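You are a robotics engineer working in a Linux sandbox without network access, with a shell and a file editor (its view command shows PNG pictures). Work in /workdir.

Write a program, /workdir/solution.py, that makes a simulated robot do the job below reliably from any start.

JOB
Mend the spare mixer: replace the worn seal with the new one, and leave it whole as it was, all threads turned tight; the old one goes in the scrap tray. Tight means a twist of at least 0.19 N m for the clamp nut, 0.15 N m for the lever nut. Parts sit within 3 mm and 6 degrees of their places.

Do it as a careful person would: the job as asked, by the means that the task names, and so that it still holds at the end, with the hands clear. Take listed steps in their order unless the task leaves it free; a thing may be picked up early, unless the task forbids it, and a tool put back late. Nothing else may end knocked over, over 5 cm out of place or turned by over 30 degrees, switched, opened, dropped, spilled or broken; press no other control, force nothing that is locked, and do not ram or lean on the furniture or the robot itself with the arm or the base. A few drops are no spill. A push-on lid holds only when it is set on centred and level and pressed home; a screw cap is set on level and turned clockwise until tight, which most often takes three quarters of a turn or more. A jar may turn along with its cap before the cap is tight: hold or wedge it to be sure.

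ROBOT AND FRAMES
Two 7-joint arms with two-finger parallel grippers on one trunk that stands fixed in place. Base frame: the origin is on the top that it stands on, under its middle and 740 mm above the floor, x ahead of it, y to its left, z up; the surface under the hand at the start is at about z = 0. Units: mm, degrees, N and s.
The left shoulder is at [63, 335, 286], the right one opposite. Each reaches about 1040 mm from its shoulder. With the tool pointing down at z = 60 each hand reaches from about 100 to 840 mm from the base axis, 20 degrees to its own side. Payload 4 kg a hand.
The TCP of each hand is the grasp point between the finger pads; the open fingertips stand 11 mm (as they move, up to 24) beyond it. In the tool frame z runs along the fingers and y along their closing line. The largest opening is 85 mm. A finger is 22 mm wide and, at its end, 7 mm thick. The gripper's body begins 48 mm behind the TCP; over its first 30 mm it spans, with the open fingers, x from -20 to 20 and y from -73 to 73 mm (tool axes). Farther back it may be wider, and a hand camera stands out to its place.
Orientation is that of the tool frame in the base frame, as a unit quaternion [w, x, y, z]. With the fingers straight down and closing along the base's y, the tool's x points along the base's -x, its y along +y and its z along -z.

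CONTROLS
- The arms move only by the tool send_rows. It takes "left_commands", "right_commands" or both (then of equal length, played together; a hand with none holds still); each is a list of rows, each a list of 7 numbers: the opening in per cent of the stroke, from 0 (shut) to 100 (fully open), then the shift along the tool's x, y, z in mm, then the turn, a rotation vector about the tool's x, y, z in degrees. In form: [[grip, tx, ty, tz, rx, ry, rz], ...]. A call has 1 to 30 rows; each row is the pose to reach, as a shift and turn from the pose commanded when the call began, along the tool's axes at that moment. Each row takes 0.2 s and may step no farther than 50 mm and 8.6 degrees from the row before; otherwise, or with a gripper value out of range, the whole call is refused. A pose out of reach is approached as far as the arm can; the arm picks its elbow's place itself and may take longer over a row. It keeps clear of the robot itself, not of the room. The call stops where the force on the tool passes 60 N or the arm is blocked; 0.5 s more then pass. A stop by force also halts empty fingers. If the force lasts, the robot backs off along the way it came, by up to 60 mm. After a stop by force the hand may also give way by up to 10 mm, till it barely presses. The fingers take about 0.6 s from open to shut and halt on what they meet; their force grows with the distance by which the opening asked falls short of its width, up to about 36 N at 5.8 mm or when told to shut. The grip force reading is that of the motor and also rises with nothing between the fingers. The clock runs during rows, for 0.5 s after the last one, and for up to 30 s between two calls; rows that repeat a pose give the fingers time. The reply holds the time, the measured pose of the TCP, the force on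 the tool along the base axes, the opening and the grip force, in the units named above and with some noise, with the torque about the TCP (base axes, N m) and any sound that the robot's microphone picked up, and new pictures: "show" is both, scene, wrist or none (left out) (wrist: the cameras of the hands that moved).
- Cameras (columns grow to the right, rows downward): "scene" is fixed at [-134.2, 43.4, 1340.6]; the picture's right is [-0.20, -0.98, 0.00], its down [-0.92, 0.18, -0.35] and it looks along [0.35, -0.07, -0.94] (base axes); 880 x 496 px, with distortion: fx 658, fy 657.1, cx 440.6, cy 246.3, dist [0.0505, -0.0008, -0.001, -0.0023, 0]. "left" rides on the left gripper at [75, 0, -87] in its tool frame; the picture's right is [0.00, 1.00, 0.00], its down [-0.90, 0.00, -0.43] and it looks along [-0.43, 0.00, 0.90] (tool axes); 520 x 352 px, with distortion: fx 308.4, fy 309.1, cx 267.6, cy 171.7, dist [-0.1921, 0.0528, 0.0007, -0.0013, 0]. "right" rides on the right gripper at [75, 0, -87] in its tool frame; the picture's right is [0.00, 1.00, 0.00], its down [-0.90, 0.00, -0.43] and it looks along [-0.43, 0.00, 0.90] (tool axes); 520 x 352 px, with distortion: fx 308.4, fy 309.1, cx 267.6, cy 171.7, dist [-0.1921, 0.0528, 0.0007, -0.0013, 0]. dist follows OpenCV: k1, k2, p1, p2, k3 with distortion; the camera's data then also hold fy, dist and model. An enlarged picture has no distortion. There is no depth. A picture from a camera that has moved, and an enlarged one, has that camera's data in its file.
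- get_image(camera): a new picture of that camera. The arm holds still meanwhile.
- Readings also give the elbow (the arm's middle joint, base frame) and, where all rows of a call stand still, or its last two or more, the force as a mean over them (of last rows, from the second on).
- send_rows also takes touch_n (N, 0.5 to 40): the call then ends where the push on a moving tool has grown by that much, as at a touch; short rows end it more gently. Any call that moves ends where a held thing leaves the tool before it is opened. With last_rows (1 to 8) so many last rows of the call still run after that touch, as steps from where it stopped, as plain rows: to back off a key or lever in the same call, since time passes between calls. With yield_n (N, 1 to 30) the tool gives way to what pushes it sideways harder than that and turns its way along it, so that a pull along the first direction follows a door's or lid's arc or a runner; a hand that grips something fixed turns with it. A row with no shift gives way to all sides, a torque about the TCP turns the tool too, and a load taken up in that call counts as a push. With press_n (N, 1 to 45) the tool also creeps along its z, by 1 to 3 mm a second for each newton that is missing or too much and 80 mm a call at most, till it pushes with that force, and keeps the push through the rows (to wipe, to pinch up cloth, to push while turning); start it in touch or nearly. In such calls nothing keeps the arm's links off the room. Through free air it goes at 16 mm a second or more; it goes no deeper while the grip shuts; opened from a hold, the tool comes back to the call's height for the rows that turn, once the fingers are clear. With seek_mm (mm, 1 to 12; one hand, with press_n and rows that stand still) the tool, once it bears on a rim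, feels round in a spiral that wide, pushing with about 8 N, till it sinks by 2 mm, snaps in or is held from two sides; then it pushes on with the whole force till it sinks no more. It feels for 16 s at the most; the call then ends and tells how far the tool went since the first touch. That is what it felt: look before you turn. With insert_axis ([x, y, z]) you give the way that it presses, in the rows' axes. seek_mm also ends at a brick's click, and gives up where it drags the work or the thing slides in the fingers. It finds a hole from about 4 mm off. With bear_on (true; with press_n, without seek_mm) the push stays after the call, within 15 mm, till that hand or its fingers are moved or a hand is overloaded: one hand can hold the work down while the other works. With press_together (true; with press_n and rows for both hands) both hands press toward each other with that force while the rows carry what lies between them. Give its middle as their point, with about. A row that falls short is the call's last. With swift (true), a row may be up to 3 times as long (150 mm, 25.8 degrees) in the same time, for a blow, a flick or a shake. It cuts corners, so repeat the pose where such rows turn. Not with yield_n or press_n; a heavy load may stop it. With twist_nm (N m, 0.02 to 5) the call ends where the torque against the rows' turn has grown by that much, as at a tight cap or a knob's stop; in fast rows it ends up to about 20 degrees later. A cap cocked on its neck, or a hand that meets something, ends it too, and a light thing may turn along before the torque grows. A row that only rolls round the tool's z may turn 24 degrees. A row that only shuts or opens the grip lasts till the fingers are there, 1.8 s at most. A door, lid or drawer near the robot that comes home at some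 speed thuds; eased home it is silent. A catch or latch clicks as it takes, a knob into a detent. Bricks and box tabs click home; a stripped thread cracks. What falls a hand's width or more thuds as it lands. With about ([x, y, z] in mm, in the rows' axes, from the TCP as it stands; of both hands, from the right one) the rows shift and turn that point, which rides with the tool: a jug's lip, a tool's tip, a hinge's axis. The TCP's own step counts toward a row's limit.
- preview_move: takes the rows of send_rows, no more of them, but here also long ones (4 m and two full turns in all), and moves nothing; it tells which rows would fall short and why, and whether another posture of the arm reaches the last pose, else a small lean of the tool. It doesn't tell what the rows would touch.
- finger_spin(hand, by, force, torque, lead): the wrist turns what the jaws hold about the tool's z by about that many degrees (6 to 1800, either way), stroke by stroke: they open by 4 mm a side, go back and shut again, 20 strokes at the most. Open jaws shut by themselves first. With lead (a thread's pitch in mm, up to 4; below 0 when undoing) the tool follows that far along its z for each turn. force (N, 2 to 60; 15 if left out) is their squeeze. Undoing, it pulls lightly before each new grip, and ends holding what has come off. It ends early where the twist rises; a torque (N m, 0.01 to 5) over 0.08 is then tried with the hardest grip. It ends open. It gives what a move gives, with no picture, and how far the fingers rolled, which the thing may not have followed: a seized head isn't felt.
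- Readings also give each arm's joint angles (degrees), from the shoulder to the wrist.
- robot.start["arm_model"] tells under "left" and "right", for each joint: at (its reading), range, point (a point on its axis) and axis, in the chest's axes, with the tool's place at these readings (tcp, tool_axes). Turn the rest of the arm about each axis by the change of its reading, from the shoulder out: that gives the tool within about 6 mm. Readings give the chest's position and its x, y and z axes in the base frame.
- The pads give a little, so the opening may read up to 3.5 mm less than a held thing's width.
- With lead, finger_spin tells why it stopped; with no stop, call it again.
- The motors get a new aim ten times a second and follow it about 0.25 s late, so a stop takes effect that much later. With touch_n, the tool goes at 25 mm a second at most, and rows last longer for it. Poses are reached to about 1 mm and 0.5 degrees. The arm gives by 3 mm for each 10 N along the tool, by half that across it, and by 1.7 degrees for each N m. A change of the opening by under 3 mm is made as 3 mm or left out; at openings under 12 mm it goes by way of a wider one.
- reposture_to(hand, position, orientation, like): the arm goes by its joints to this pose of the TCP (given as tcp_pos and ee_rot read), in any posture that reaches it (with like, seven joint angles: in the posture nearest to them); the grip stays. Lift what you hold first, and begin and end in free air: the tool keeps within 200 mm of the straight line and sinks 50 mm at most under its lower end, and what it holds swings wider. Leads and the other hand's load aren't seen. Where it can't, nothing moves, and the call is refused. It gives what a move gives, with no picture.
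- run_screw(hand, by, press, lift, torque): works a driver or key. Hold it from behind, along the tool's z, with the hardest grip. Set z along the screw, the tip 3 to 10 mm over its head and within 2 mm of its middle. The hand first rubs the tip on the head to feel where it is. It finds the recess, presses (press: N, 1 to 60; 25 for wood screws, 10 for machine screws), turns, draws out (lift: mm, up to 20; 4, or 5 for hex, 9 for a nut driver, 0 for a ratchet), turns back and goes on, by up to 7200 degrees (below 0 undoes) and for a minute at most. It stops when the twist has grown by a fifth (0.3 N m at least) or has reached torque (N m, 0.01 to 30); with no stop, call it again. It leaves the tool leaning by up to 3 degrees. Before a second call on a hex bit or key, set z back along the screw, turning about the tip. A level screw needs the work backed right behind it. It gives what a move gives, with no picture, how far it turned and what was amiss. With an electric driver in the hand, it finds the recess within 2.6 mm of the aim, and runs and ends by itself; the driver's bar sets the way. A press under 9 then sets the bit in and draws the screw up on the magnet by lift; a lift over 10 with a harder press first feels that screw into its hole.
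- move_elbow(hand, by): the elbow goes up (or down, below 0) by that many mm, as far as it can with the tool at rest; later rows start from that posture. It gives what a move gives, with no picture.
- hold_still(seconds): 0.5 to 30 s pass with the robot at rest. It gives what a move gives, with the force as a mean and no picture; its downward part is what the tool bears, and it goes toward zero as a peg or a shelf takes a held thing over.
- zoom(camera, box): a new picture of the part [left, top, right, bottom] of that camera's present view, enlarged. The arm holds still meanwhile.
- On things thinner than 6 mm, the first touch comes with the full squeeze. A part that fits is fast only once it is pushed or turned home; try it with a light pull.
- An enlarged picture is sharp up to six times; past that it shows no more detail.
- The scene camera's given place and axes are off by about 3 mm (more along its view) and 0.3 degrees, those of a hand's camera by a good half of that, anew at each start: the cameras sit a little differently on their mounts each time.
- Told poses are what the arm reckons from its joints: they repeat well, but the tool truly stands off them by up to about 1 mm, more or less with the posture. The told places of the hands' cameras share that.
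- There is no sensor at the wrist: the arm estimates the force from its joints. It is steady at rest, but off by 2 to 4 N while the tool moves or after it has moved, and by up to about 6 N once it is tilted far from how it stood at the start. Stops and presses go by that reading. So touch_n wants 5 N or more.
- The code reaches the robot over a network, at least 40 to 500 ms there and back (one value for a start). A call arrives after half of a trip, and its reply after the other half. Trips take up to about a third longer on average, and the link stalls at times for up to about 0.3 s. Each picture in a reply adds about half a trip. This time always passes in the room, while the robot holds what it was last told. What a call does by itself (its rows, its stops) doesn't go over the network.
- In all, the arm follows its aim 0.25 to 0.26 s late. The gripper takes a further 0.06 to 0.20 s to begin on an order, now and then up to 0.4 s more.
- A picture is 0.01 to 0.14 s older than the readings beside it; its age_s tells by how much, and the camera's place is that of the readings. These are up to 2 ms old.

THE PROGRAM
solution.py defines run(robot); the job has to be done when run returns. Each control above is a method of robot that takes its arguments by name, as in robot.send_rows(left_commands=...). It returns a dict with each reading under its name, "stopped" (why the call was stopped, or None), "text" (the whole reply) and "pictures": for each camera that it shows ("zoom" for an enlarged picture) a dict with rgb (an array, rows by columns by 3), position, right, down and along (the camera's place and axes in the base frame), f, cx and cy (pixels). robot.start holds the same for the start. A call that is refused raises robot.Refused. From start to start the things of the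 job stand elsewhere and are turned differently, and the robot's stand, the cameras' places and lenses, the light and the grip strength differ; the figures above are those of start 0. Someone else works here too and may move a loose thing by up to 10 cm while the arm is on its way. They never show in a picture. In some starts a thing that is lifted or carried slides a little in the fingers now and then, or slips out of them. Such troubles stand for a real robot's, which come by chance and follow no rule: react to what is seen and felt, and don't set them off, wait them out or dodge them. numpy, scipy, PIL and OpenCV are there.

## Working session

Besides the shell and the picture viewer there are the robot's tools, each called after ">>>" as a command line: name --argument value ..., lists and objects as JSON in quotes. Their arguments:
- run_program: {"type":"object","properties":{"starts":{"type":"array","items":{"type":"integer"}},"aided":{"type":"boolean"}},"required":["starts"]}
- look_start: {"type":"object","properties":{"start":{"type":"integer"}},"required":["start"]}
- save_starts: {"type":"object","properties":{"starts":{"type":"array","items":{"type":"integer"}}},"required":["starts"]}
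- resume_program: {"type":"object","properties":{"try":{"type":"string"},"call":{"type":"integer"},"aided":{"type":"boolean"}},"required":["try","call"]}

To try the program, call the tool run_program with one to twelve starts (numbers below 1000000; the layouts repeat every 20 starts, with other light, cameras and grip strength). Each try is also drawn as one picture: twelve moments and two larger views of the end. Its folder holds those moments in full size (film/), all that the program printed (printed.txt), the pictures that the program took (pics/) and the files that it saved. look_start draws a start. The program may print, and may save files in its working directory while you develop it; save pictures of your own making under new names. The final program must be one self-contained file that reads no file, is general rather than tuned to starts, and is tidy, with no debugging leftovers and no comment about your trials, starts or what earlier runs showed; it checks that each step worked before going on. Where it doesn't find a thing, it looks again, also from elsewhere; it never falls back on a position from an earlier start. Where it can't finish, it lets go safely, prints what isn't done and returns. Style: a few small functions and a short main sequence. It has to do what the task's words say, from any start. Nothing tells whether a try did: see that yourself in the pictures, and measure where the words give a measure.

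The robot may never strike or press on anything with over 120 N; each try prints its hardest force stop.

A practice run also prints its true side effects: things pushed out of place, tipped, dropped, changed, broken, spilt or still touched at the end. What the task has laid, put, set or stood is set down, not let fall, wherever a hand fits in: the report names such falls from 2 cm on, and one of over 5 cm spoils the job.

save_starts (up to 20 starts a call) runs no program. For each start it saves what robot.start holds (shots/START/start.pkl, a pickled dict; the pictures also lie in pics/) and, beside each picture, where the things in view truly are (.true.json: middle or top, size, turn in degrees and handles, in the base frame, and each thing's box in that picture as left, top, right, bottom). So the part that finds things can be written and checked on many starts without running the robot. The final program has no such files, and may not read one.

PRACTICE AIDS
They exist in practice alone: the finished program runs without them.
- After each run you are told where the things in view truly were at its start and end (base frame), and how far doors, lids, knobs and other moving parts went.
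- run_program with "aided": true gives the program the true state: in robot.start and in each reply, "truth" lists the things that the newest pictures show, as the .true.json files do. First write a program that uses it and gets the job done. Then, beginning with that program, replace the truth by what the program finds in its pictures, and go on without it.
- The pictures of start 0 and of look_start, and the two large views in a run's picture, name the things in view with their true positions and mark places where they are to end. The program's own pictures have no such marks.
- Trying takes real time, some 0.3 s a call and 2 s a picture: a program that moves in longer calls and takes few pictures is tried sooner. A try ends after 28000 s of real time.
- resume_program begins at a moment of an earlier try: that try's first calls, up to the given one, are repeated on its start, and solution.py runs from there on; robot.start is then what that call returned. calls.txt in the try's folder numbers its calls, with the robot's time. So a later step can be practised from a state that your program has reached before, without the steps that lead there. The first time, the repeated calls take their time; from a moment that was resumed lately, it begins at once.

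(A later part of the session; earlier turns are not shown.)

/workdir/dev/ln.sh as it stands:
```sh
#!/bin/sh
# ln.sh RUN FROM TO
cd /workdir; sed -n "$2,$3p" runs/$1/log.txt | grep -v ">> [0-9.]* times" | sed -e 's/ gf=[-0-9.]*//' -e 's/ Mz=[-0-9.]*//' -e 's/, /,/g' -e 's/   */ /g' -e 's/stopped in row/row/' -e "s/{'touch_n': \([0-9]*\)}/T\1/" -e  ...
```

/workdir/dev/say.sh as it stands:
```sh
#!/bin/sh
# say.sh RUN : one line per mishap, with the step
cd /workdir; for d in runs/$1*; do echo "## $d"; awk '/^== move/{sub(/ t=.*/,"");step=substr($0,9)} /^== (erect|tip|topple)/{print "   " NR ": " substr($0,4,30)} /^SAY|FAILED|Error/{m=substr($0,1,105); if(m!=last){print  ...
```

>>> run_program --starts '[230,231,232,233,234,235,236,237,238,239]' --aided true

```text
start 230: the program ran to its end; ended at 1536 s after 680 calls; force stops 0; side effects: none; picture: runs/029_start230/film.png
truly, at the start (base frame, mm): new seal middle [253.0, -171.0, 22.0], turned -67.0 degrees; mixer lever middle [346.0, -220.0, 162.0], turned -90.0 degrees; chrome cover middle [379.0, -220.0, 111.0], turned -90.0 degrees; lever nut middle [379.0, -220.0, 174.0], turned -90.0 degrees; scrap tray top [449.0, -43.0, 4.0], turned -102.0 degrees; scrap tray middle [449.0, -43.0, 13.0], turned -102.0 degrees; spare mixer leaflet middle [641.0, -236.0, 133.0], turned -93.0 degrees; yellow plum jar middle [389.0, -480.0, 35.0], turned -90.0 degrees; cherry jar middle [299.0, -485.0, 35.0], turned -90.0 degrees; yellow plum jar middle [384.0, -570.0, 35.0], turned -90.0 degrees; glass lid middle [409.0, -390.0, 7.0], turned -90.0 degrees; cherry jar middle [294.0, -575.0, 35.0], turned -90.0 degrees; seal stand middle [253.0, -171.0, 9.0], turned 113.0 degrees; glass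 lid middle [319.0, -395.0, 7.0], turned -90.0 degrees; glass lid middle [479.0, -480.0, 7.0], turned -90.0 degrees
truly, at the end (base frame, mm): mixer lever middle [346.0, -218.0, 162.0], turned -93.0 degrees; chrome cover middle [379.0, -220.0, 111.0], turned -71.0 degrees; lever nut middle [379.0, -220.0, 174.0], turned 82.0 degrees; worn seal middle [429.0, -23.0, 8.0], turned -101.0 degrees; scrap tray top [440.0, -40.0, 4.0], turned -101.0 degrees; seal stand middle [252.0, -171.0, 9.0], turned 113.0 degrees; cherry jar middle [294.0, -575.0, 35.0], turned -90.0 degrees; spare mixer leaflet middle [646.0, -236.0, 133.0], turned -92.0 degrees; glass lid middle [409.0, -390.0, 7.0], turned -90.0 degrees; yellow plum jar middle [384.0, -570.0, 35.0], turned -90.0 degrees; glass lid middle [319.0, -395.0, 7.0], turned -90.0 degrees; scrap tray middle [440.0, -40.0, 13.0], turned -101.0 degrees; cherry jar middle [299.0, -485.0, 35.0], turned -90.0 degrees; yellow plum jar middle [389.0, -480.0, 35.0], turned -90.0 degrees; preserving rack middle [389.0, -740.0, 15.0], turned -90.0 degrees; glass lid middle [474.0, -575.0, 7.0], turned -90.0 degrees

start 231: the program ran to its end; ended at 869 s after 365 calls; force stops 0; side effects: mixer cartridge was dropped, not set down; mixer cover was dropped, not set down; picture: runs/029_start231/film.png
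truly, at the start (base frame, mm): new seal middle [122.0, -59.0, 22.0], turned -87.0 degrees; mixer lever middle [246.0, -120.0, 162.0], turned -90.0 degrees; chrome cover middle [279.0, -120.0, 111.0], turned -90.0 degrees; lever nut middle [279.0, -120.0, 174.0], turned -90.0 degrees; scrap tray top [331.0, 75.0, 4.0], turned -88.0 degrees; spare mixer leaflet middle [533.0, -148.0, 133.0], turned -89.0 degrees; yellow plum jar middle [289.0, -380.0, 35.0], turned -90.0 degrees; glass lid middle [309.0, -290.0, 7.0], turned -90.0 degrees; glass lid middle [379.0, -380.0, 7.0], turned -90.0 degrees; cherry jar middle [199.0, -385.0, 35.0], turned -90.0 degrees; glass lid middle [219.0, -295.0, 7.0], turned -90.0 degrees; yellow plum jar middle [284.0, -470.0, 35.0], turned -90.0 degrees; glass lid middle [374.0, -475.0, 7.0], turned -90.0 degrees; cherry jar middle [194.0, -475.0, 35.0], turned -90.0 degrees
truly, at the end (base frame, mm): new seal middle [279.0, -120.0, 90.0], turned -91.0 degrees; mixer cartridge middle [562.0, 112.0, 18.0], turned -35.0 degrees; thrust ring middle [501.0, 311.0, 4.0], turned -23.0 degrees; mixer lever middle [389.0, 192.0, 15.0], turned -111.0 degrees; clamp nut middle [421.0, 261.0, 32.0], turned 80.0 degrees; chrome cover middle [502.0, 188.0, 35.0], turned -49.0 degrees; lever nut middle [206.0, 26.0, 8.0], turned 119.0 degrees; worn seal middle [330.0, 75.0, 8.0], turned -25.0 degrees; scrap tray top [326.0, 76.0, 4.0], turned -89.0 degrees; scrap tray middle [326.0, 76.0, 13.0], turned -89.0 degrees; spare mixer leaflet middle [539.0, -149.0, 133.0], turned -91.0 degrees; preserving rack middle [289.0, -640.0, 15.0], turned -90.0 degrees; yellow plum jar middle [284.0, -470.0, 35.0], turned -90.0 degrees; preserving leaflet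 middle [546.0, -640.0, 133.0], turned -90.0 degrees; seal stand middle [123.0, -59.0, 9.0], turned 93.0 degrees; cherry jar middle [194.0, -475.0, 35.0], turned -90.0 degrees
Given up: the cartridge could not be handled.

start 232: the program ran to its end; ended at 1069 s after 363 calls; force stops 0; side effects: none; picture: runs/029_start232/film.png
truly, at the start (base frame, mm): new seal middle [217.0, -35.0, 22.0], turned -81.0 degrees; mixer lever middle [346.0, -120.0, 162.0], turned -90.0 degrees; chrome cover middle [379.0, -120.0, 111.0], turned -90.0 degrees; lever nut middle [379.0, -120.0, 174.0], turned -90.0 degrees; scrap tray top [448.0, 119.0, 4.0], turned -68.0 degrees
truly, at the end (base frame, mm): new seal middle [217.0, -35.0, 22.0], turned -81.0 degrees; mixer cartridge middle [309.0, -23.0, 42.0], turned -132.0 degrees; thrust ring middle [522.0, 210.0, 4.0], turned -42.0 degrees; mixer lever middle [355.0, 345.0, 17.0], turned 144.0 degrees; clamp nut middle [421.0, -3.0, 32.0], turned 140.0 degrees; chrome cover middle [292.0, 48.0, 35.0], turned -85.0 degrees; lever nut middle [351.0, 20.0, 8.0], turned 39.0 degrees; worn seal middle [449.0, 122.0, 8.0], turned -10.0 degrees; scrap tray top [445.0, 122.0, 4.0], turned -68.0 degrees; scrap tray middle [445.0, 122.0, 13.0], turned -68.0 degrees; spare mixer leaflet middle [643.0, -82.0, 133.0], turned -93.0 degrees; cherry jar middle [294.0, -475.0, 35.0], turned -90.0 degrees; preserving rack middle [389.0, -640.0, 15.0], turned -90.0 degrees; yellow plum jar middle [384.0, -470.0, 35.0], turned -90.0 degrees; cherry jar middle [299.0, -385.0, 35.0], turned -90.0 degrees; seal stand middle [217.0, -35.0, 9.0], turned 99.0 degrees

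start 233: the program ran to its end; ended at 689 s after 293 calls; force stops 0; side effects: mixer cartridge was dropped, not set down; mixer nut was dropped, not set down; picture: runs/029_start233/film.png
truly, at the start (base frame, mm): new seal middle [235.0, 108.0, 22.0], turned -110.0 degrees; mixer lever middle [246.0, -70.0, 162.0], turned -90.0 degrees; chrome cover middle [279.0, -70.0, 111.0], turned -90.0 degrees; lever nut middle [279.0, -70.0, 174.0], turned -90.0 degrees; scrap tray top [363.0, 102.0, 4.0], turned -84.0 degrees; scrap tray middle [363.0, 102.0, 13.0], turned -84.0 degrees; yellow plum jar middle [289.0, -330.0, 35.0], turned -90.0 degrees; spare mixer leaflet middle [543.0, -45.0, 133.0], turned -89.0 degrees; glass lid middle [309.0, -240.0, 7.0], turned -90.0 degrees; seal stand middle [235.0, 108.0, 9.0], turned 70.0 degrees; glass lid middle [219.0, -245.0, 7.0], turned -90.0 degrees; cherry jar middle [199.0, -335.0, 35.0], turned -90.0 degrees; glass lid middle [379.0, -330.0, 7.0], turned -90.0 degrees; yellow plum jar middle [284.0, -420.0, 35.0], turned -90.0 degrees
truly, at the end (base frame, mm): new seal middle [235.0, 108.0, 22.0], turned -110.0 degrees; thrust ring middle [500.0, 452.0, 4.0], turned -7.0 degrees; mixer lever middle [436.0, 321.0, 15.0], turned -91.0 degrees; clamp nut middle [280.0, 50.0, 32.0], turned -80.0 degrees; chrome cover middle [419.0, 389.0, 35.0], turned 42.0 degrees; lever nut middle [419.0, 270.0, 8.0], turned 80.0 degrees; worn seal middle [365.0, 101.0, 8.0], turned -23.0 degrees; scrap tray top [364.0, 102.0, 4.0], turned -84.0 degrees; spare mixer leaflet middle [543.0, -45.0, 133.0], turned -89.0 degrees; scrap tray middle [364.0, 102.0, 13.0], turned -84.0 degrees; seal stand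 middle [235.0, 108.0, 9.0], turned 70.0 degrees; preserving rack middle [289.0, -590.0, 15.0], turned -90.0 degrees; preserving leaflet middle [546.0, -590.0, 133.0], turned -90.0 degrees; yellow plum jar middle [284.0, -420.0, 35.0], turned -90.0 degrees; cherry jar middle [194.0, -425.0, 35.0], turned -90.0 degrees; glass lid middle [374.0, -425.0, 7.0], turned -90.0 degrees

start 234: the program ran to its end; ended at 781 s after 352 calls; force stops 0; side effects: none; picture: runs/029_start234/film.png
truly, at the start (base frame, mm): new seal middle [303.0, 46.0, 22.0], turned -127.0 degrees; mixer lever middle [346.0, -70.0, 162.0], turned -90.0 degrees; chrome cover middle [379.0, -70.0, 111.0], turned -90.0 degrees; lever nut middle [379.0, -70.0, 174.0], turned -90.0 degrees; scrap tray top [461.0, 96.0, 4.0], turned -97.0 degrees; yellow plum jar middle [389.0, -330.0, 35.0], turned -90.0 degrees; glass lid middle [409.0, -240.0, 7.0], turned -90.0 degrees; spare mixer leaflet middle [646.0, -127.0, 133.0], turned -91.0 degrees; glass lid middle [319.0, -245.0, 7.0], turned -90.0 degrees; cherry jar middle [299.0, -335.0, 35.0], turned -90.0 degrees; glass lid middle [479.0, -330.0, 7.0], turned -90.0 degrees; seal stand middle [303.0, 46.0, 9.0], turned 53.0 degrees; scrap tray middle [461.0, 96.0, 13.0], turned -97.0 degrees; yellow plum jar middle [384.0, -420.0, 35.0], turned -90.0 degrees; cherry jar middle [294.0, -425.0, 35.0], turned -90.0 degrees; glass lid middle [474.0, -425.0, 7.0], turned -90.0 degrees
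truly, at the end (base frame, mm): new seal middle [379.0, -70.0, 90.0], turned -94.0 degrees; mixer cartridge middle [379.0, -70.0, 135.0], turned -93.0 degrees; thrust ring middle [447.0, 113.0, 11.0], turned -88.0 degrees; mixer lever middle [371.0, 212.0, 15.0], turned -110.0 degrees; clamp nut middle [472.0, 220.0, 32.0], turned 10.0 degrees; chrome cover middle [230.0, -10.0, 35.0], turned -88.0 degrees; lever nut middle [360.0, 119.0, 8.0], turned 48.0 degrees; worn seal middle [432.0, 81.0, 12.0], turned -14.0 degrees; scrap tray top [421.0, 90.0, 10.0], turned -88.0 degrees; scrap tray middle [422.0, 90.0, 19.0], turned -88.0 degrees; seal stand middle [303.0, 46.0, 9.0], turned 53.0 degrees; spare mixer leaflet middle [646.0, -127.0, 133.0], turned -91.0 degrees; preserving rack middle [389.0, -590.0, 15.0], turned -90.0 degrees; cherry jar middle [294.0, -425.0, 35.0], turned -90.0 degrees; yellow plum jar middle [384.0, -420.0, 35.0], turned -90.0 degrees; cherry jar middle [299.0, -335.0, 35.0], turned -90.0 degrees
Given up: the thrust ring could not be handled.

start 235: the program ran to its end; ended at 1227 s after 512 calls; force stops 0; side effects: none; picture: runs/029_start235/film.png
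truly, at the start (base frame, mm): new seal middle [280.0, 62.0, 22.0], turned -126.0 degrees; mixer lever middle [346.0, -120.0, 162.0], turned -90.0 degrees; chrome cover middle [379.0, -120.0, 111.0], turned -90.0 degrees; lever nut middle [379.0, -120.0, 174.0], turned -90.0 degrees; scrap tray top [441.0, 117.0, 4.0], turned -108.0 degrees; glass lid middle [409.0, -290.0, 7.0], turned -90.0 degrees; yellow plum jar middle [389.0, -380.0, 35.0], turned -90.0 degrees; spare mixer leaflet middle [639.0, -133.0, 133.0], turned -89.0 degrees; glass lid middle [319.0, -295.0, 7.0], turned -90.0 degrees; cherry jar middle [299.0, -385.0, 35.0], turned -90.0 degrees; glass lid middle [479.0, -380.0, 7.0], turned -90.0 degrees; yellow plum jar middle [384.0, -470.0, 35.0], turned -90.0 degrees; scrap tray middle [441.0, 117.0, 13.0], turned -108.0 degrees; seal stand middle [280.0, 62.0, 9.0], turned 54.0 degrees; cherry jar middle [294.0, -475.0, 35.0], turned -90.0 degrees
truly, at the end (base frame, mm): mixer cartridge middle [379.0, -120.0, 135.0], turned -92.0 degrees; mixer lever middle [346.0, -119.0, 162.0], turned -92.0 degrees; chrome cover middle [379.0, -120.0, 111.0], turned 72.0 degrees; lever nut middle [379.0, -120.0, 174.0], turned 98.0 degrees; worn seal middle [442.0, 120.0, 8.0], turned -53.0 degrees; scrap tray top [441.0, 117.0, 4.0], turned -108.0 degrees; spare mixer leaflet middle [639.0, -133.0, 133.0], turned -89.0 degrees; glass lid middle [409.0, -290.0, 7.0], turned -90.0 degrees; glass lid middle [319.0, -295.0, 7.0], turned -90.0 degrees; cherry jar middle [294.0, -475.0, 35.0], turned -90.0 degrees; seal stand middle [280.0, 62.0, 9.0], turned 54.0 degrees; preserving rack middle [389.0, -640.0, 15.0], turned -90.0 degrees; yellow plum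 jar middle [384.0, -470.0, 35.0], turned -90.0 degrees; yellow plum jar middle [389.0, -380.0, 35.0], turned -90.0 degrees; scrap tray middle [441.0, 117.0, 13.0], turned -108.0 degrees; cherry jar middle [299.0, -385.0, 35.0], turned -90.0 degrees

start 236: the program ran to its end; ended at 964 s after 438 calls; force stops 0; side effects: none; picture: runs/029_start236/film.png
truly, at the start (base frame, mm): new seal middle [243.0, 73.0, 22.0], turned -56.0 degrees; mixer lever middle [346.0, -20.0, 162.0], turned -90.0 degrees; chrome cover middle [379.0, -20.0, 111.0], turned -90.0 degrees; lever nut middle [379.0, -20.0, 174.0], turned -90.0 degrees; scrap tray top [438.0, 215.0, 4.0], turned -73.0 degrees; glass lid middle [409.0, -190.0, 7.0], turned -90.0 degrees; glass lid middle [319.0, -195.0, 7.0], turned -90.0 degrees; yellow plum jar middle [389.0, -280.0, 35.0], turned -90.0 degrees; spare mixer leaflet middle [637.0, -20.0, 133.0], turned -92.0 degrees; cherry jar middle [299.0, -285.0, 35.0], turned -90.0 degrees; seal stand middle [243.0, 73.0, 9.0], turned 124.0 degrees; glass lid middle [479.0, -280.0, 7.0], turned -90.0 degrees
truly, at the end (base frame, mm): mixer cartridge middle [379.0, -20.0, 135.0], turned -91.0 degrees; mixer lever middle [346.0, -19.0, 162.0], turned -91.0 degrees; chrome cover middle [379.0, -20.0, 111.0], turned -160.0 degrees; lever nut middle [379.0, -20.0, 174.0], turned 129.0 degrees; worn seal middle [441.0, 219.0, 8.0], turned -25.0 degrees; scrap tray top [438.0, 219.0, 4.0], turned -72.0 degrees; spare mixer leaflet middle [637.0, -20.0, 133.0], turned -92.0 degrees; seal stand middle [243.0, 73.0, 9.0], turned 124.0 degrees; glass lid middle [409.0, -190.0, 7.0], turned -90.0 degrees; glass lid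 middle [319.0, -195.0, 7.0], turned -90.0 degrees; yellow plum jar middle [389.0, -280.0, 35.0], turned -90.0 degrees; preserving rack middle [389.0, -540.0, 15.0], turned -90.0 degrees; cherry jar middle [299.0, -285.0, 35.0], turned -90.0 degrees; scrap tray middle [438.0, 219.0, 13.0], turned -72.0 degrees; glass lid middle [479.0, -280.0, 7.0], turned -90.0 degrees; cherry jar middle [294.0, -375.0, 35.0], turned -90.0 degrees

start 237: the program ran to its end; ended at 920 s after 306 calls; force stops 0; side effects: none; picture: runs/029_start237/film.png
truly, at the start (base frame, mm): new seal middle [117.0, 22.0, 22.0], turned -115.0 degrees; mixer lever middle [246.0, -20.0, 162.0], turned -90.0 degrees; chrome cover middle [279.0, -20.0, 111.0], turned -90.0 degrees; lever nut middle [279.0, -20.0, 174.0], turned -90.0 degrees; scrap tray top [349.0, 108.0, 4.0], turned -122.0 degrees; spare mixer leaflet middle [546.0, -20.0, 133.0], turned -90.0 degrees; glass lid middle [309.0, -190.0, 7.0], turned -90.0 degrees; yellow plum jar middle [289.0, -280.0, 35.0], turned -90.0 degrees; scrap tray middle [349.0, 108.0, 13.0], turned -122.0 degrees; glass lid middle [219.0, -195.0, 7.0], turned -90.0 degrees; glass lid middle [379.0, -280.0, 7.0], turned -90.0 degrees; cherry jar middle [199.0, -285.0, 35.0], turned -90.0 degrees
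truly, at the end (base frame, mm): new seal middle [117.0, 22.0, 22.0], turned -115.0 degrees; mixer cartridge middle [483.0, 501.0, 42.0], turned -80.0 degrees; clamp nut middle [492.0, 421.0, 32.0], turned 40.0 degrees; chrome cover middle [432.0, 352.0, 35.0], turned -32.0 degrees; lever nut middle [422.0, 281.0, 8.0], turned 79.0 degrees; worn seal middle [349.0, 107.0, 8.0], turned -63.0 degrees; scrap tray top [349.0, 108.0, 4.0], turned -122.0 degrees; spare mixer leaflet middle [546.0, -20.0, 133.0], turned -90.0 degrees; scrap tray middle [349.0, 108.0, 13.0], turned -122.0 degrees; preserving rack middle [289.0, -540.0, 15.0], turned -90.0 degrees; preserving leaflet middle [546.0, -540.0, 133.0], turned -90.0 degrees; seal stand middle [117.0, 22.0, 9.0], turned 65.0 degrees; glass lid middle [309.0, -190.0, 7.0], turned -90.0 degrees; yellow plum jar middle [284.0, -370.0, 35.0], turned -90.0 degrees; cherry jar middle [194.0, -375.0, 35.0], turned -90.0 degrees; glass lid middle [219.0, -195.0, 7.0], turned -90.0 degrees

start 238: the program ran to its end; ended at 890 s after 391 calls; force stops 0; side effects: none; picture: runs/029_start238/film.png
truly, at the start (base frame, mm): new seal middle [126.0, 17.0, 22.0], turned -116.0 degrees; mixer lever middle [246.0, -70.0, 162.0], turned -90.0 degrees; chrome cover middle [279.0, -70.0, 111.0], turned -90.0 degrees; lever nut middle [279.0, -70.0, 174.0], turned -90.0 degrees; scrap tray top [356.0, 73.0, 4.0], turned -106.0 degrees; spare mixer leaflet middle [547.0, -61.0, 133.0], turned -89.0 degrees; scrap tray middle [356.0, 73.0, 13.0], turned -106.0 degrees; glass lid middle [309.0, -240.0, 7.0], turned -90.0 degrees; yellow plum jar middle [289.0, -330.0, 35.0], turned -90.0 degrees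; glass lid middle [219.0, -245.0, 7.0], turned -90.0 degrees; cherry jar middle [199.0, -335.0, 35.0], turned -90.0 degrees; glass lid middle [379.0, -330.0, 7.0], turned -90.0 degrees
truly, at the end (base frame, mm): new seal middle [126.0, 17.0, 22.0], turned -116.0 degrees; mixer cartridge middle [369.0, 187.0, 42.0], turned -115.0 degrees; thrust ring middle [412.0, 419.0, 4.0], turned -15.0 degrees; mixer lever middle [343.0, 141.0, 15.0], turned -137.0 degrees; chrome cover middle [230.0, 49.0, 40.0], turned -58.0 degrees; lever nut middle [410.0, 239.0, 7.0], turned 79.0 degrees; worn seal middle [285.0, 69.0, 9.0], turned -53.0 degrees; scrap tray top [260.0, 63.0, 6.0], turned -148.0 degrees; scrap tray middle [260.0, 63.0, 15.0], turned -148.0 degrees; seal stand middle [126.0, 17.0, 9.0], turned 64.0 degrees; preserving rack middle [289.0, -590.0, 15.0], turned -90.0 degrees; preserving leaflet middle [546.0, -590.0, 133.0], turned -90.0 degrees; spare mixer leaflet middle [553.0, -63.0, 133.0], turned -90.0 degrees; yellow plum jar middle [284.0, -420.0, 35.0], turned -90.0 degrees; cherry jar middle [194.0, -425.0, 35.0], turned -90.0 degrees; glass lid middle [374.0, -425.0, 7.0], turned -90.0 degrees

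start 239: the program ran to its end; ended at 1032 s after 462 calls; force stops 0; side effects: mixer seal worn was dropped, not set down; picture: runs/029_start239/film.png
truly, at the start (base frame, mm): new seal middle [195.0, -104.0, 22.0], turned -84.0 degrees; mixer lever middle [346.0, -220.0, 162.0], turned -90.0 degrees; chrome cover middle [379.0, -220.0, 111.0], turned -90.0 degrees; lever nut middle [379.0, -220.0, 174.0], turned -90.0 degrees; scrap tray top [473.0, -34.0, 4.0], turned -89.0 degrees; spare mixer leaflet middle [637.0, -172.0, 133.0], turned -90.0 degrees; scrap tray middle [473.0, -34.0, 13.0], turned -89.0 degrees; cherry jar middle [299.0, -485.0, 35.0], turned -90.0 degrees; yellow plum jar middle [389.0, -480.0, 35.0], turned -90.0 degrees; yellow plum jar middle [384.0, -570.0, 35.0], turned -90.0 degrees; glass lid middle [319.0, -395.0, 7.0], turned -90.0 degrees; cherry jar middle [294.0, -575.0, 35.0], turned -90.0 degrees; glass lid middle [409.0, -390.0, 7.0], turned -90.0 degrees
truly, at the end (base frame, mm): mixer cartridge middle [380.0, -219.0, 135.0], turned 90.0 degrees; mixer lever middle [346.0, -219.0, 162.0], turned -91.0 degrees; chrome cover middle [379.0, -220.0, 111.0], turned 81.0 degrees; lever nut middle [379.0, -219.0, 174.0], turned 118.0 degrees; worn seal middle [476.0, -34.0, 8.0], turned -29.0 degrees; scrap tray top [474.0, -33.0, 4.0], turned -89.0 degrees; cherry jar middle [294.0, -575.0, 35.0], turned -90.0 degrees; spare mixer leaflet middle [637.0, -172.0, 133.0], turned -90.0 degrees; glass lid middle [409.0, -390.0, 7.0], turned -90.0 degrees; yellow plum jar middle [384.0, -570.0, 35.0], turned -90.0 degrees; glass lid middle [319.0, -395.0, 7.0], turned -90.0 degrees; cherry jar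 middle [299.0, -485.0, 35.0], turned -90.0 degrees; scrap tray middle [474.0, -33.0, 13.0], turned -89.0 degrees; yellow plum jar middle [389.0, -480.0, 35.0], turned -90.0 degrees; seal stand middle [194.0, -105.0, 9.0], turned 96.0 degrees; preserving rack middle [389.0, -740.0, 15.0], turned -90.0 degrees
```

```bash
cd /workdir && N=18 dev/say.sh 029
```

```text
## runs/029_start230
117: [cover park] it slipped out of the fingers
205: [thrust ring park] it slipped out of the fingers
256: [thrust ring park] the fingers do not get down round the thrust ring
319: [worn seal scrap] it slipped out of the fingers
424: [worn seal scrap] the fingers do not get down round the worn seal
523: [new seal put_on] the new seal does not go on
618: [thrust ring put_on] it slipped out of the fingers
682: [clamp nut put_on] it slipped out of the fingers
   716: erect clamp nut t=1050.5 call=
   742: erect clamp nut t=1095.7 call=
   763: tip clamp nut t=1127.1 call=49
911: [lever nut put_on] it slipped out of the fingers
## runs/029_start231
114: [cover park] it slipped out of the fingers
328: [cartridge put_on] it slipped out of the fingers
   357: erect cartridge t=591.1 call=2
   383: erect cartridge t=643.2 call=2
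   403: tip cartridge t=685.0 call=291
408: [cartridge put_on] the left arm did not get there: it fell short
428: [cartridge put_on] the cartridge was not seen in the fingers
   444: erect cartridge t=750.5 call=3
   472: erect cartridge t=801.6 call=3
   493: tip cartridge t=841.4 call=353
499: [cartridge put_on] the left arm did not get there: stopped in row 27 (left hand): the arm was blocked (hand o
505: [cartridge put_on] the left arm did not get there: stopped in row 11 (left hand): the arm was blocked (hand o
508: [cartridge put_on] SAY Given up: the cartridge could not be handled.
509: [cartridge put_on] SAY Not done: put_on cartridge, put_on thrust ring, put_on clamp nut, put_on cover, put_on lever, put_on 
## runs/029_start232
95: [lever park] it slipped out of the fingers
   115: erect lever t=235.4 call=83
   137: tip lever t=297.8 call=100
   154: erect lever t=337.3 call=113
168: [lever park] the fingers do not get down round the lever
   186: erect lever t=410.4 call=132
   215: erect lever t=483.1 call=152
   245: erect lever t=560.0 call=172
   275: erect lever t=643.7 call=192
292: [lever park] SAY LOST the lever could not be handled
345: [clamp nut park] it slipped out of the fingers
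   378: erect clamp nut t=847.4 call=2
   400: tip clamp nut t=889.0 call=278
## runs/029_start233
92: [lever park] it slipped out of the fingers
138: [cover park] it slipped out of the fingers
204: [clamp nut park] it slipped out of the fingers
286: [cartridge park] it slipped out of the fingers
   304: erect cartridge t=529.1 call=2
   331: erect cartridge t=578.8 call=2
   352: tip cartridge t=614.3 call=253
357: [cartridge park] the left arm did not get there: it fell short
363: [cartridge park] the left arm did not get there: stopped in row 4 (left hand): the arm was blocked; the com
368: [cartridge park] the left arm did not get there: it fell short
381: [cartridge park] SAY LOST the cartridge could not be handled
## runs/029_start234
252: [new seal put_on] it slipped out of the fingers
370: [thrust ring put_on] it slipped out of the fingers
403: [thrust ring put_on] the fingers do not get down round the thrust ring
440: [thrust ring put_on] the thrust ring is not seen in the fingers
452: [thrust ring put_on] the thrust ring was not seen in the fingers
523: [thrust ring put_on] the fingers did not get the thrust ring
527: [thrust ring put_on] SAY Given up: the thrust ring could not be handled.
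528: [thrust ring put_on] SAY Not done: put_on thrust ring, put_on clamp nut, put_on cover, put_on lever, put_on lever nut
## runs/029_start235
116: [cover park] it slipped out of the fingers
231: [cartridge park] it slipped out of the fingers
   261: erect cartridge t=501.8 call=1
   282: tip cartridge t=542.2 call=206
435: [cartridge put_on] the cartridge does not go on
484: [thrust ring put_on] the thrust ring is no longer there
## runs/029_start236
93: [lever park] it slipped out of the fingers
451: [cover put_on] it slipped out of the fingers
## runs/029_start237
93: [lever park] it slipped out of the fingers
   131: erect lever t=272.1 call=90
146: [lever park] the fingers do not get down round the lever
   164: erect lever t=345.4 call=110
   196: erect lever t=417.1 call=130
   227: erect lever t=488.4 call=150
   257: erect lever t=562.5 call=170
273: [lever park] SAY LOST the lever could not be handled
347: [thrust ring park] it slipped out of the fingers
## runs/029_start238
94: [lever park] it slipped out of the fingers
129: [lever park] the fingers do not get down round the lever
145: [lever park] the fingers did not get the lever
161: [lever park] the fingers do not get down round the lever
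188: [lever park] something is in the way of the lever
203: [lever park] SAY LOST the lever could not be handled
343: [worn seal scrap] something is in the way of the worn seal
552: [worn seal scrap] SAY LOST the worn seal could not be handled
## runs/029_start239
199: [cartridge park] it slipped out of the fingers
259: [worn seal scrap] it slipped out of the fingers
482: [cover put_on] it slipped out of the fingers
```

```bash
cd /workdir && J=1 W=170 dev/ln.sh 029_start231 396 412 | grep -v FIND; J=1 W=170 dev/ln.sh 029_start231 490 507; echo; J=1 W=170 dev/ln.sh 029_start233 347 372; echo; J=1 W=170 dev/ln.sh 029_start235 280 290;  J=1 W=170 dev/ln.sh 029_start230 762 770; J=1 W=170 dev/ln.sh 029_start232 399 407
```

```text
== park cartridge call=285
[286] travel l p=[350.8,330.3,147.2] F=[2.0,-1.0,0.4] w=34.8 j=[61,40,94,129,-46,63,9] 
[287] set_down l p=[349.4,330.4,123.6] F=[1.8,-1.6,-0.4] w=34.8 j=[58,42,89,131,-50,60,12] 
[288] set_down l p=[350.1,329.4,122.4] F=[1.2,-1.2,0.0] w=34.8 j=[58,42,89,131,-50,60,12] 
[289] set_down l T7 p=[350.4,330.1,31.1] F=[2.4,-2.1,1.5] w=34.8 j=[46,52,71,137,-72,52,28] STOP row 20 touch
[290] set_down l T7 p=[350.4,329.7,31.1] F=[1.1,-3.0,0.8] w=34.8 j=[46,52,71,137,-72,51,28] STOP row 2 touch
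[291] release l p=[350.4,329.7,31.0] F=[1.2,-2.6,0.0] w=49.7 j=[46,52,71,137,-72,51,28] 
== tip cartridge call=291
[292] tip l p=[354.7,334.6,30.1] F=[-0.5,-0.5,2.1] w=49.7 j=[19,59,58,115,-55,79,23] 
[293] close_on l p=[354.4,334.8,30.1] F=[-0.6,-0.5,2.4] w=34.5 j=[19,59,58,115,-55,79,23] 
[294] tip l p=[345.9,324.0,77.5] F=[1.2,-1.5,-0.4] w=34.5 j=[-1,31,-39,145,84,45,-164] 
 >> left hand out of reach,approached as far as the arm can: row 20 (row 20: joint 4 at its end (1 is at the shoulder); short by 1.0 mm and 3.0 degrees)
SAY cartridge: the left arm did not get there: it fell short
== back_off cartridge call=294
[295] back_off l p=[345.4,323.2,174.6] F=[2.1,-1.3,-0.8] w=34.5 j=[-15,9,-48,136,49,45,-121] 
== park cartridge call=295
[296] travel l p=[344.7,326.6,175.4] F=[3.0,-1.8,0.6] w=34.5 j=[-46,-3,-57,144,34,17,-62] 
[351] set_down l T7 p=[349.8,330.2,30.9] F=[2.2,-2.6,1.3] w=34.8 j=[27,35,38,136,-57,25,9] STOP row 20 touch
[352] set_down l T7 p=[349.7,330.2,30.8] F=[0.6,-1.3,2.3] w=34.8 j=[27,35,37,136,-57,25,9] STOP row 2 touch
[353] release l p=[349.7,330.3,30.9] F=[0.7,-1.2,1.7] w=49.1 j=[27,35,37,137,-57,24,9] 
== tip cartridge call=353
[354] tip l p=[347.4,327.6,30.3] F=[1.0,-0.5,0.0] w=49.1 j=[14,32,-3,145,-76,-18,8] 
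[355] close_on l p=[347.7,327.2,30.7] F=[3.1,-0.4,2.9] w=34.8 j=[0,36,-25,144,-82,-32,11] 
[356] tip l p=[376.6,363.2,65.6] F=[-0.9,0.0,-0.3] w=34.8 j=[-53,77,-56,83,-163,-89,126] STOP row 27 (left hand): the arm was blocked (hand on something outside); the com
 >> the left wrist leant on something,up to 44 N
 >> hardest press of base,trunk or arm so far: 34 N
SAY cartridge: the left arm did not get there: row 27 (left hand): the arm was blocked (hand on something outside); the commanded pose is now the measured one
== back_off cartridge call=356
[357] back_off l p=[376.4,364.3,167.7] F=[0.5,1.0,1.6] w=34.8 j=[-56,70,-65,83,-167,-96,119] 
== park cartridge call=357
[358] travel l p=[376.7,365.1,306.6] F=[-0.6,-2.1,-0.2] w=34.8 j=[-58,62,-76,77,-175,-109,108] 
[359] travel l p=[355.4,128.8,337.8] F=[0.0,-3.2,0.4] w=34.8 j=[-24,73,-101,76,-165,-102,80] STOP row 11 (left hand): the arm was blocked (hand on something outside); the
SAY cartridge: the left arm did not get there: row 11 (left hand): the arm was blocked (hand on something outside); the commanded pose is now the measured one
== back_off cartridge call=359
[360] back_off l p=[355.4,128.6,357.9] F=[-0.2,-0.4,-0.4] w=34.8 j=[-23,71,-102,74,-166,-104,79] 

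[249] set_down l p=[309.9,420.1,123.5] F=[-1.8,-0.5,-1.1] w=34.4 j=[40,35,87,135,-46,53,8] 
[250] set_down l p=[310.0,419.9,122.6] F=[-1.6,-0.4,-1.4] w=34.4 j=[40,35,87,135,-46,52,8] 
[251] set_down l T7 p=[309.7,420.0,30.8] F=[-1.7,-0.7,1.8] w=34.4 j=[24,46,65,141,-73,43,29] STOP row 20 touch
[252] set_down l T7 p=[310.0,420.1,30.8] F=[-1.6,-0.8,1.3] w=34.4 j=[24,45,65,141,-73,43,29] STOP row 2 touch
[253] release l p=[310.0,420.1,30.8] F=[-1.6,-0.4,0.5] w=48.5 j=[24,45,65,141,-73,42,29] 
== tip cartridge call=253
[254] tip l p=[309.8,419.1,31.4] F=[-1.7,-1.6,-1.4] w=48.5 j=[16,34,42,144,-79,18,26] 
 >> left hand out of reach,approached as far as the arm can: row 3 (row 3: joint 4 at its end (1 is at the shoulder); short by 2.0 mm and 6.0 degrees)
[255] close_on l p=[310.0,418.6,30.7] F=[-2.1,-0.7,-1.8] w=34.4 j=[9,32,30,144,-76,10,22] 
[256] tip l p=[329.5,469.3,55.3] F=[6.8,11.4,48.2] w=34.4 j=[-38,70,18,80,-30,104,1] 
SAY cartridge: the left arm did not get there: it fell short
== back_off cartridge call=256
[257] back_off l p=[331.7,478.1,144.8] F=[-1.1,-3.5,-2.0] w=34.4 j=[-47,68,3,75,-24,117,-10] 
== park cartridge call=257
[258] travel l p=[333.6,477.2,145.1] F=[-1.3,-2.9,-2.0] w=34.4 j=[-57,75,-35,68,0,117,-34] STOP row 4 (left hand): the arm was blocked; the commanded pose is now the meas
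 >> the left wrist leant on something,up to 33 N
SAY cartridge: the left arm did not get there: row 4 (left hand): the arm was blocked; the commanded pose is now the measured one
== back_off cartridge call=258
[259] back_off l p=[334.3,478.7,154.1] F=[-0.4,-2.5,-2.7] w=34.4 j=[-55,72,-30,69,-3,117,-31] 
== park cartridge call=259
[260] travel l p=[335.2,479.0,154.1] F=[0.2,-3.4,-2.0] w=34.4 j=[-56,73,-33,68,-1,117,-33] 
SAY cartridge: the left arm did not get there: it fell short
== back_off cartridge call=260
[261] back_off l p=[335.2,480.7,163.2] F=[0.2,-3.8,-3.0] w=34.4 j=[-61,76,-45,69,2,117,-41] 
== park cartridge call=261
[262] travel l p=[336.0,480.1,163.7] F=[-0.1,-3.0,-1.9] w=34.4 j=[-59,74,-40,69,1,117,-38] 

[205] set_down l T7 p=[410.4,320.0,31.2] F=[2.2,1.7,0.6] w=34.5 j=[30,39,40,125,-50,32,8] STOP row 2 touch
[206] release l p=[410.4,320.1,31.1] F=[2.3,0.9,-0.8] w=48.5 j=[30,39,40,125,-49,33,8] 
== tip cartridge call=206
[207] tip l p=[401.8,312.9,25.6] F=[2.2,0.9,-1.4] w=48.5 j=[33,71,-25,142,-80,-88,-28] 
[208] close_on l p=[401.7,312.8,25.4] F=[2.0,1.3,-1.3] w=34.8 j=[33,71,-25,142,-80,-88,-27] 
[209] tip l p=[417.9,326.3,60.2] F=[0.2,0.6,-1.5] w=34.8 j=[-49,89,-94,96,-121,-95,90] 
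[210] tip l p=[418.0,326.4,42.5] F=[-0.4,0.9,-1.5] w=34.8 j=[-49,91,-93,96,-119,-94,90] 
[211] tip l T12 p=[417.6,325.6,37.6] F=[-0.5,-0.1,0.2] w=34.8 j=[-49,91,-93,97,-119,-93,90] STOP row 3 touch
[212] tip l T12 p=[417.7,325.6,37.7] F=[-1.9,0.2,11.3] w=34.8 j=[-49,91,-92,97,-119,-93,90] 
[213] release l p=[417.8,325.8,37.7] F=[-1.9,0.1,0.3] w=48.5 j=[-49,91,-92,97,-119,-93,90] 
== sight_on_table cartridge call=213
[498] release l p=[450.9,179.1,28.1] F=[-0.2,3.1,-0.3] w=63.6 j=[52,47,47,113,-51,43,-13] 
== tip clamp nut call=498
[499] tip l p=[452.7,181.4,27.6] F=[0.0,3.0,-0.7] w=63.6 j=[27,55,36,93,-48,75,-8] 
[500] close_on l p=[452.9,181.5,27.7] F=[0.0,3.2,-0.5] w=49.5 j=[27,55,36,93,-48,75,-8] 
[501] tip l p=[446.3,175.7,52.5] F=[3.9,2.7,0.1] w=49.5 j=[102,79,63,120,-14,20,-91] 
[502] tip l p=[446.3,175.8,46.7] F=[3.7,1.9,-0.3] w=49.5 j=[102,79,62,121,-14,19,-91] 
[503] tip l T12 p=[445.9,175.9,39.3] F=[3.7,2.9,9.2] w=49.5 j=[102,80,62,120,-15,19,-92] 
[504] release l p=[445.9,175.9,39.3] F=[4.6,3.0,2.7] w=64.0 j=[102,80,62,120,-15,19,-92] 
== sight_on_table clamp nut call=504
[278] release l p=[590.1,279.8,28.0] F=[-0.1,1.0,0.8] w=64.1 j=[22,50,28,88,-29,48,-41] 
== tip clamp nut call=278
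[279] tip l p=[587.5,275.2,25.4] F=[-1.9,-1.2,1.3] w=64.1 j=[73,85,67,97,-18,33,-86] 
[280] close_on l p=[587.4,275.3,25.1] F=[-2.0,-1.3,1.5] w=50.0 j=[73,85,67,97,-18,33,-86] 
[281] tip l p=[591.2,282.6,55.0] F=[-1.0,1.5,-2.0] w=50.0 j=[1,59,20,67,-39,81,-32] 
[282] tip l p=[591.8,283.0,48.2] F=[-1.0,2.0,-2.6] w=50.0 j=[1,60,20,67,-39,81,-31] 
[283] tip l T12 p=[592.1,283.0,44.3] F=[-3.0,2.7,8.1] w=50.0 j=[1,60,19,67,-39,80,-31] 
[284] release l p=[592.1,283.0,44.3] F=[-0.2,1.7,-0.3] w=64.4 j=[1,60,19,67,-39,80,-31] 
== sight_on_table clamp nut call=284
```

```bash
cd /workdir && W=150 dev/ln.sh 029_start232 104 172 | grep -vE "travel l|\[0\.[0-4]|set_down" ; echo; W=150 dev/ln.sh 029_start237 120 147 | grep -vE "travel l|\[0\.[0-4]"; echo; W=150 dev/ln.sh 029_start238 100 146 | grep -vE "travel l|\[0\.[0-4]"
```

```text
== sight_on_table lever call=79
 FIND 83 sight_on_table lever [0.75,0.73,0.52] [300.8 26. 2.3 54.2 2.5 -0.7] err=[-0.5 2.1 2.3] 0.2 tilt=0.0 8.0s
 FIND 83 sight_on_table lever/3 [0.75,0.75,0.6] [301.3 23.9 1.4 55.7 -3. -1.7] err=[0. 0. 1.4] 1.7 tilt=0.0 7.9s
== erect lever call=83
== pick lever call=83
 FIND 85 spot lever/3 [0.62,0.62,0.62] [301.3 25.2 0. 60.4 0. 0. ] err=[0. 1.3 0. ] 6.4 tilt=0.0 1.2s
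 FIND 86 spot lever/3 [0.67,0.67,0.63] [300.3 24.7 0. 60.2 0. 0. ] err=[-1. 0.8 0. ] 6.2 tilt=0.0 0.5s
[89] pick l T7 p=[300.6,25.0,59.9] F=[1.1,0.2,2.2] w=56.5 
 FIND 90 pick lever/3 [0.66,0.66,0.66] [300.5 25.2 0. 55.6 0. 0. ] err=[-0.8 1.3 0. ] 1.6 tilt=0.0 0.5s
[91] reach_down l p=[300.6,24.9,60.0] F=[1.1,0.1,2.3] w=56.5 
[92] reach_down l p=[300.0,25.1,50.2] F=[1.1,-0.1,2.4] w=56.5 
[93] reach_down l T7 p=[300.2,25.4,25.5] F=[0.7,0.0,3.6] w=56.5 
[94] close_on l p=[300.3,25.5,25.6] F=[0.8,-0.2,3.8] w=43.6 
== park lever call=94
== tip lever call=100
[101] tip l p=[414.5,294.7,21.7] F=[-1.3,-1.6,3.5] w=57.2 
[102] close_on l p=[414.7,294.7,21.3] F=[-1.6,-1.8,4.1] w=43.2 
[103] tip l p=[423.5,302.1,52.9] F=[0.9,0.8,-1.1] w=43.2 
[104] tip l p=[423.5,302.3,32.9] F=[0.6,1.0,0.3] w=43.2 
[105] tip l T12 p=[423.4,302.1,29.4] F=[-0.2,1.4,1.5] w=43.2 STOP row 2 touch
== sight_on_table lever call=107
 FIND 113 sight_on_table lever/1 [0.51,0.5,0.49] [ 383.8 325.6 5.4 -144.9 2.4 -1.4] err=[48.5 7.7 3.4] 161.1 tilt=90.0 13.1s
 FIND 113 sight_on_table lever/2 [0.69,0.69,0.69] [377.6 322.6 2.4 53.2 1.3 2.5] err=[42.3 4.7 0.4] -0.8 tilt=90.0 16.6s
== erect lever call=113
== pick lever call=113
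 FIND 115 spot lever/2 [0.52,0.52,0.51] [378.6 321.8 0. 54.5 0. 0. ] err=[43.3 3.9 -2. ] 0.5 tilt=90.0 2.3s
 FIND 116 spot lever/2 [0.64,0.63,0.63] [378.4 321.8 0. 54.4 0. 0. ] err=[43.1 3.9 -2. ] 0.4 tilt=90.0 0.4s
[118] pick l p=[377.8,322.4,81.8] F=[-0.4,1.9,2.1] w=56.2 
 FIND 119 pick lever/2 [0.56,0.56,0.56] [377.1 321. 0. 53.4 0. 0. ] err=[41.8 3.1 -2. ] -0.6 tilt=90.0 1.4s
[120] reach_down l p=[377.4,320.1,82.2] F=[-0.4,1.3,1.9] w=56.2 
[121] reach_down l p=[377.0,320.4,71.6] F=[-0.1,1.2,1.5] w=56.2 
SAY lever: the fingers do not get down round the lever
== back_off lever call=123
== recover lever call=124
== sight_on_mixer lever call=124

[85] overlook l p=[329.7,-129.8,359.8] F=[1.1,1.4,-0.2] w=85.2 
 CHANGES [(540,315)] true [582.0,309.0,17.0] tilt 90
== sight_on_table lever call=86
 FIND 90 sight_on_table lever/2 [0.63,0.63,0.62] [ 548.6 319.5 4.3 -101.6 0.4 2.6] err=[-40.9 -22.2 2.3] 1.4 tilt=90.0 7.9s
== erect lever call=90
== pick lever call=90
 FIND 93 spot lever/2 [0.5,0.5,0.47] [ 548.3 319.4 0. -103.2 0. 0. ] err=[-41.3 -22.3 -2. ] -0.2 tilt=90.0 0.5s
[95] pick l p=[548.1,320.0,117.6] F=[-1.1,1.8,0.7] w=56.4 
[96] pick l T7 p=[547.9,319.2,82.0] F=[-1.8,0.7,0.1] w=56.4 
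[98] reach_down l p=[548.9,318.3,82.4] F=[-0.6,2.5,2.3] w=56.4 
[100] reach_down l T7 p=[548.9,318.0,46.8] F=[-0.9,2.2,0.8] w=56.4 STOP row 8 touch
[101] reach_down l T7 p=[549.2,317.9,46.4] F=[-0.5,1.6,3.0] w=56.4 STOP row 3 touch
SAY lever: the fingers do not get down round the lever
== back_off lever call=101

== sight_on_table lever call=78
 FIND 82 sight_on_table lever [0.74,0.59,0.59] [413.5 150.2 4.6 128.6 1.8 -2.2] err=[1.9 2.6 4.6] 0.6 tilt=0.0 13.0s
 FIND 82 sight_on_table lever/3 [0.64,0.6,0.54] [413.9 148.9 4. 128.4 -1.9 -2.7] err=[2.3 1.3 4. ] 0.4 tilt=0.0 19.4s
 FIND 82 sight_on_table lever [0.74,0.74,0.74] [413.5 150.2 4.6 128.5 1.7 -1.9] err=[1.9 2.6 4.6] 0.5 tilt=0.0 9.4s
== pick lever call=82
 FIND 84 spot lever [0.65,0.54,0.5] [411.5 149.3 0. 127.8 0. 0. ] err=[-0.1 1.7 0. ] -0.2 tilt=0.0 3.1s
 FIND 85 spot lever [0.63,0.57,0.44] [411.6 149.8 0. 128.8 0. 0. ] err=[0. 2.2 0. ] 0.8 tilt=0.0 1.1s
[87] pick l p=[411.3,150.3,118.0] F=[0.9,1.0,1.7] w=56.4 
[88] pick l T7 p=[411.9,149.6,60.2] F=[-0.7,0.9,2.1] w=56.4 
 FIND 89 pick lever [0.63,0.61,0.61] [411.3 149.8 0. 128.6 0. 0. ] err=[-0.3 2.2 0. ] 0.6 tilt=0.0 1.6s
[90] reach_down l p=[411.7,149.5,59.9] F=[-1.1,1.0,1.8] w=56.4 
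[91] reach_down l p=[410.9,149.8,50.0] F=[-1.0,-0.8,1.6] w=56.4 
[92] reach_down l T7 p=[411.3,149.7,45.6] F=[-0.2,0.3,2.4] w=56.4 STOP row 3 touch
SAY lever: the fingers do not get down round the lever
== back_off lever call=93
[94] back_off l p=[411.3,149.7,235.9] F=[-0.9,1.0,0.4] w=56.4 
== pick lever call=94
 FIND 96 spot lever [0.7,0.7,0.61] [411.2 149.7 0. 128. 0. 0. ] err=[-0.5 2.1 0. ] 0.0 tilt=0.0 4.7s
 FIND 97 spot lever [0.63,0.59,0.54] [411.4 149.8 0. 129.1 0. 0. ] err=[-0.3 2.2 0. ] 1.1 tilt=0.0 1.4s
[99] pick l p=[411.6,150.4,117.8] F=[-0.4,1.1,0.9] w=56.4 
 FIND 101 pick lever [0.64,0.64,0.64] [411.2 148.5 0. 129.5 0. 0. ] err=[-0.5 0.9 0. ] 1.5 tilt=0.0 0.6s
[102] reach_down l p=[410.8,148.4,59.8] F=[-0.2,2.1,2.4] w=56.4 
[103] reach_down l p=[410.9,148.8,50.3] F=[-0.6,1.3,1.6] w=56.4 
[104] reach_down l T7 p=[410.7,148.5,25.2] F=[0.7,2.6,2.8] w=56.4 
[105] close_on l p=[411.3,148.2,26.1] F=[1.0,1.7,4.7] w=46.0 
SAY lever: the fingers did not get the lever
== back_off lever call=105
```

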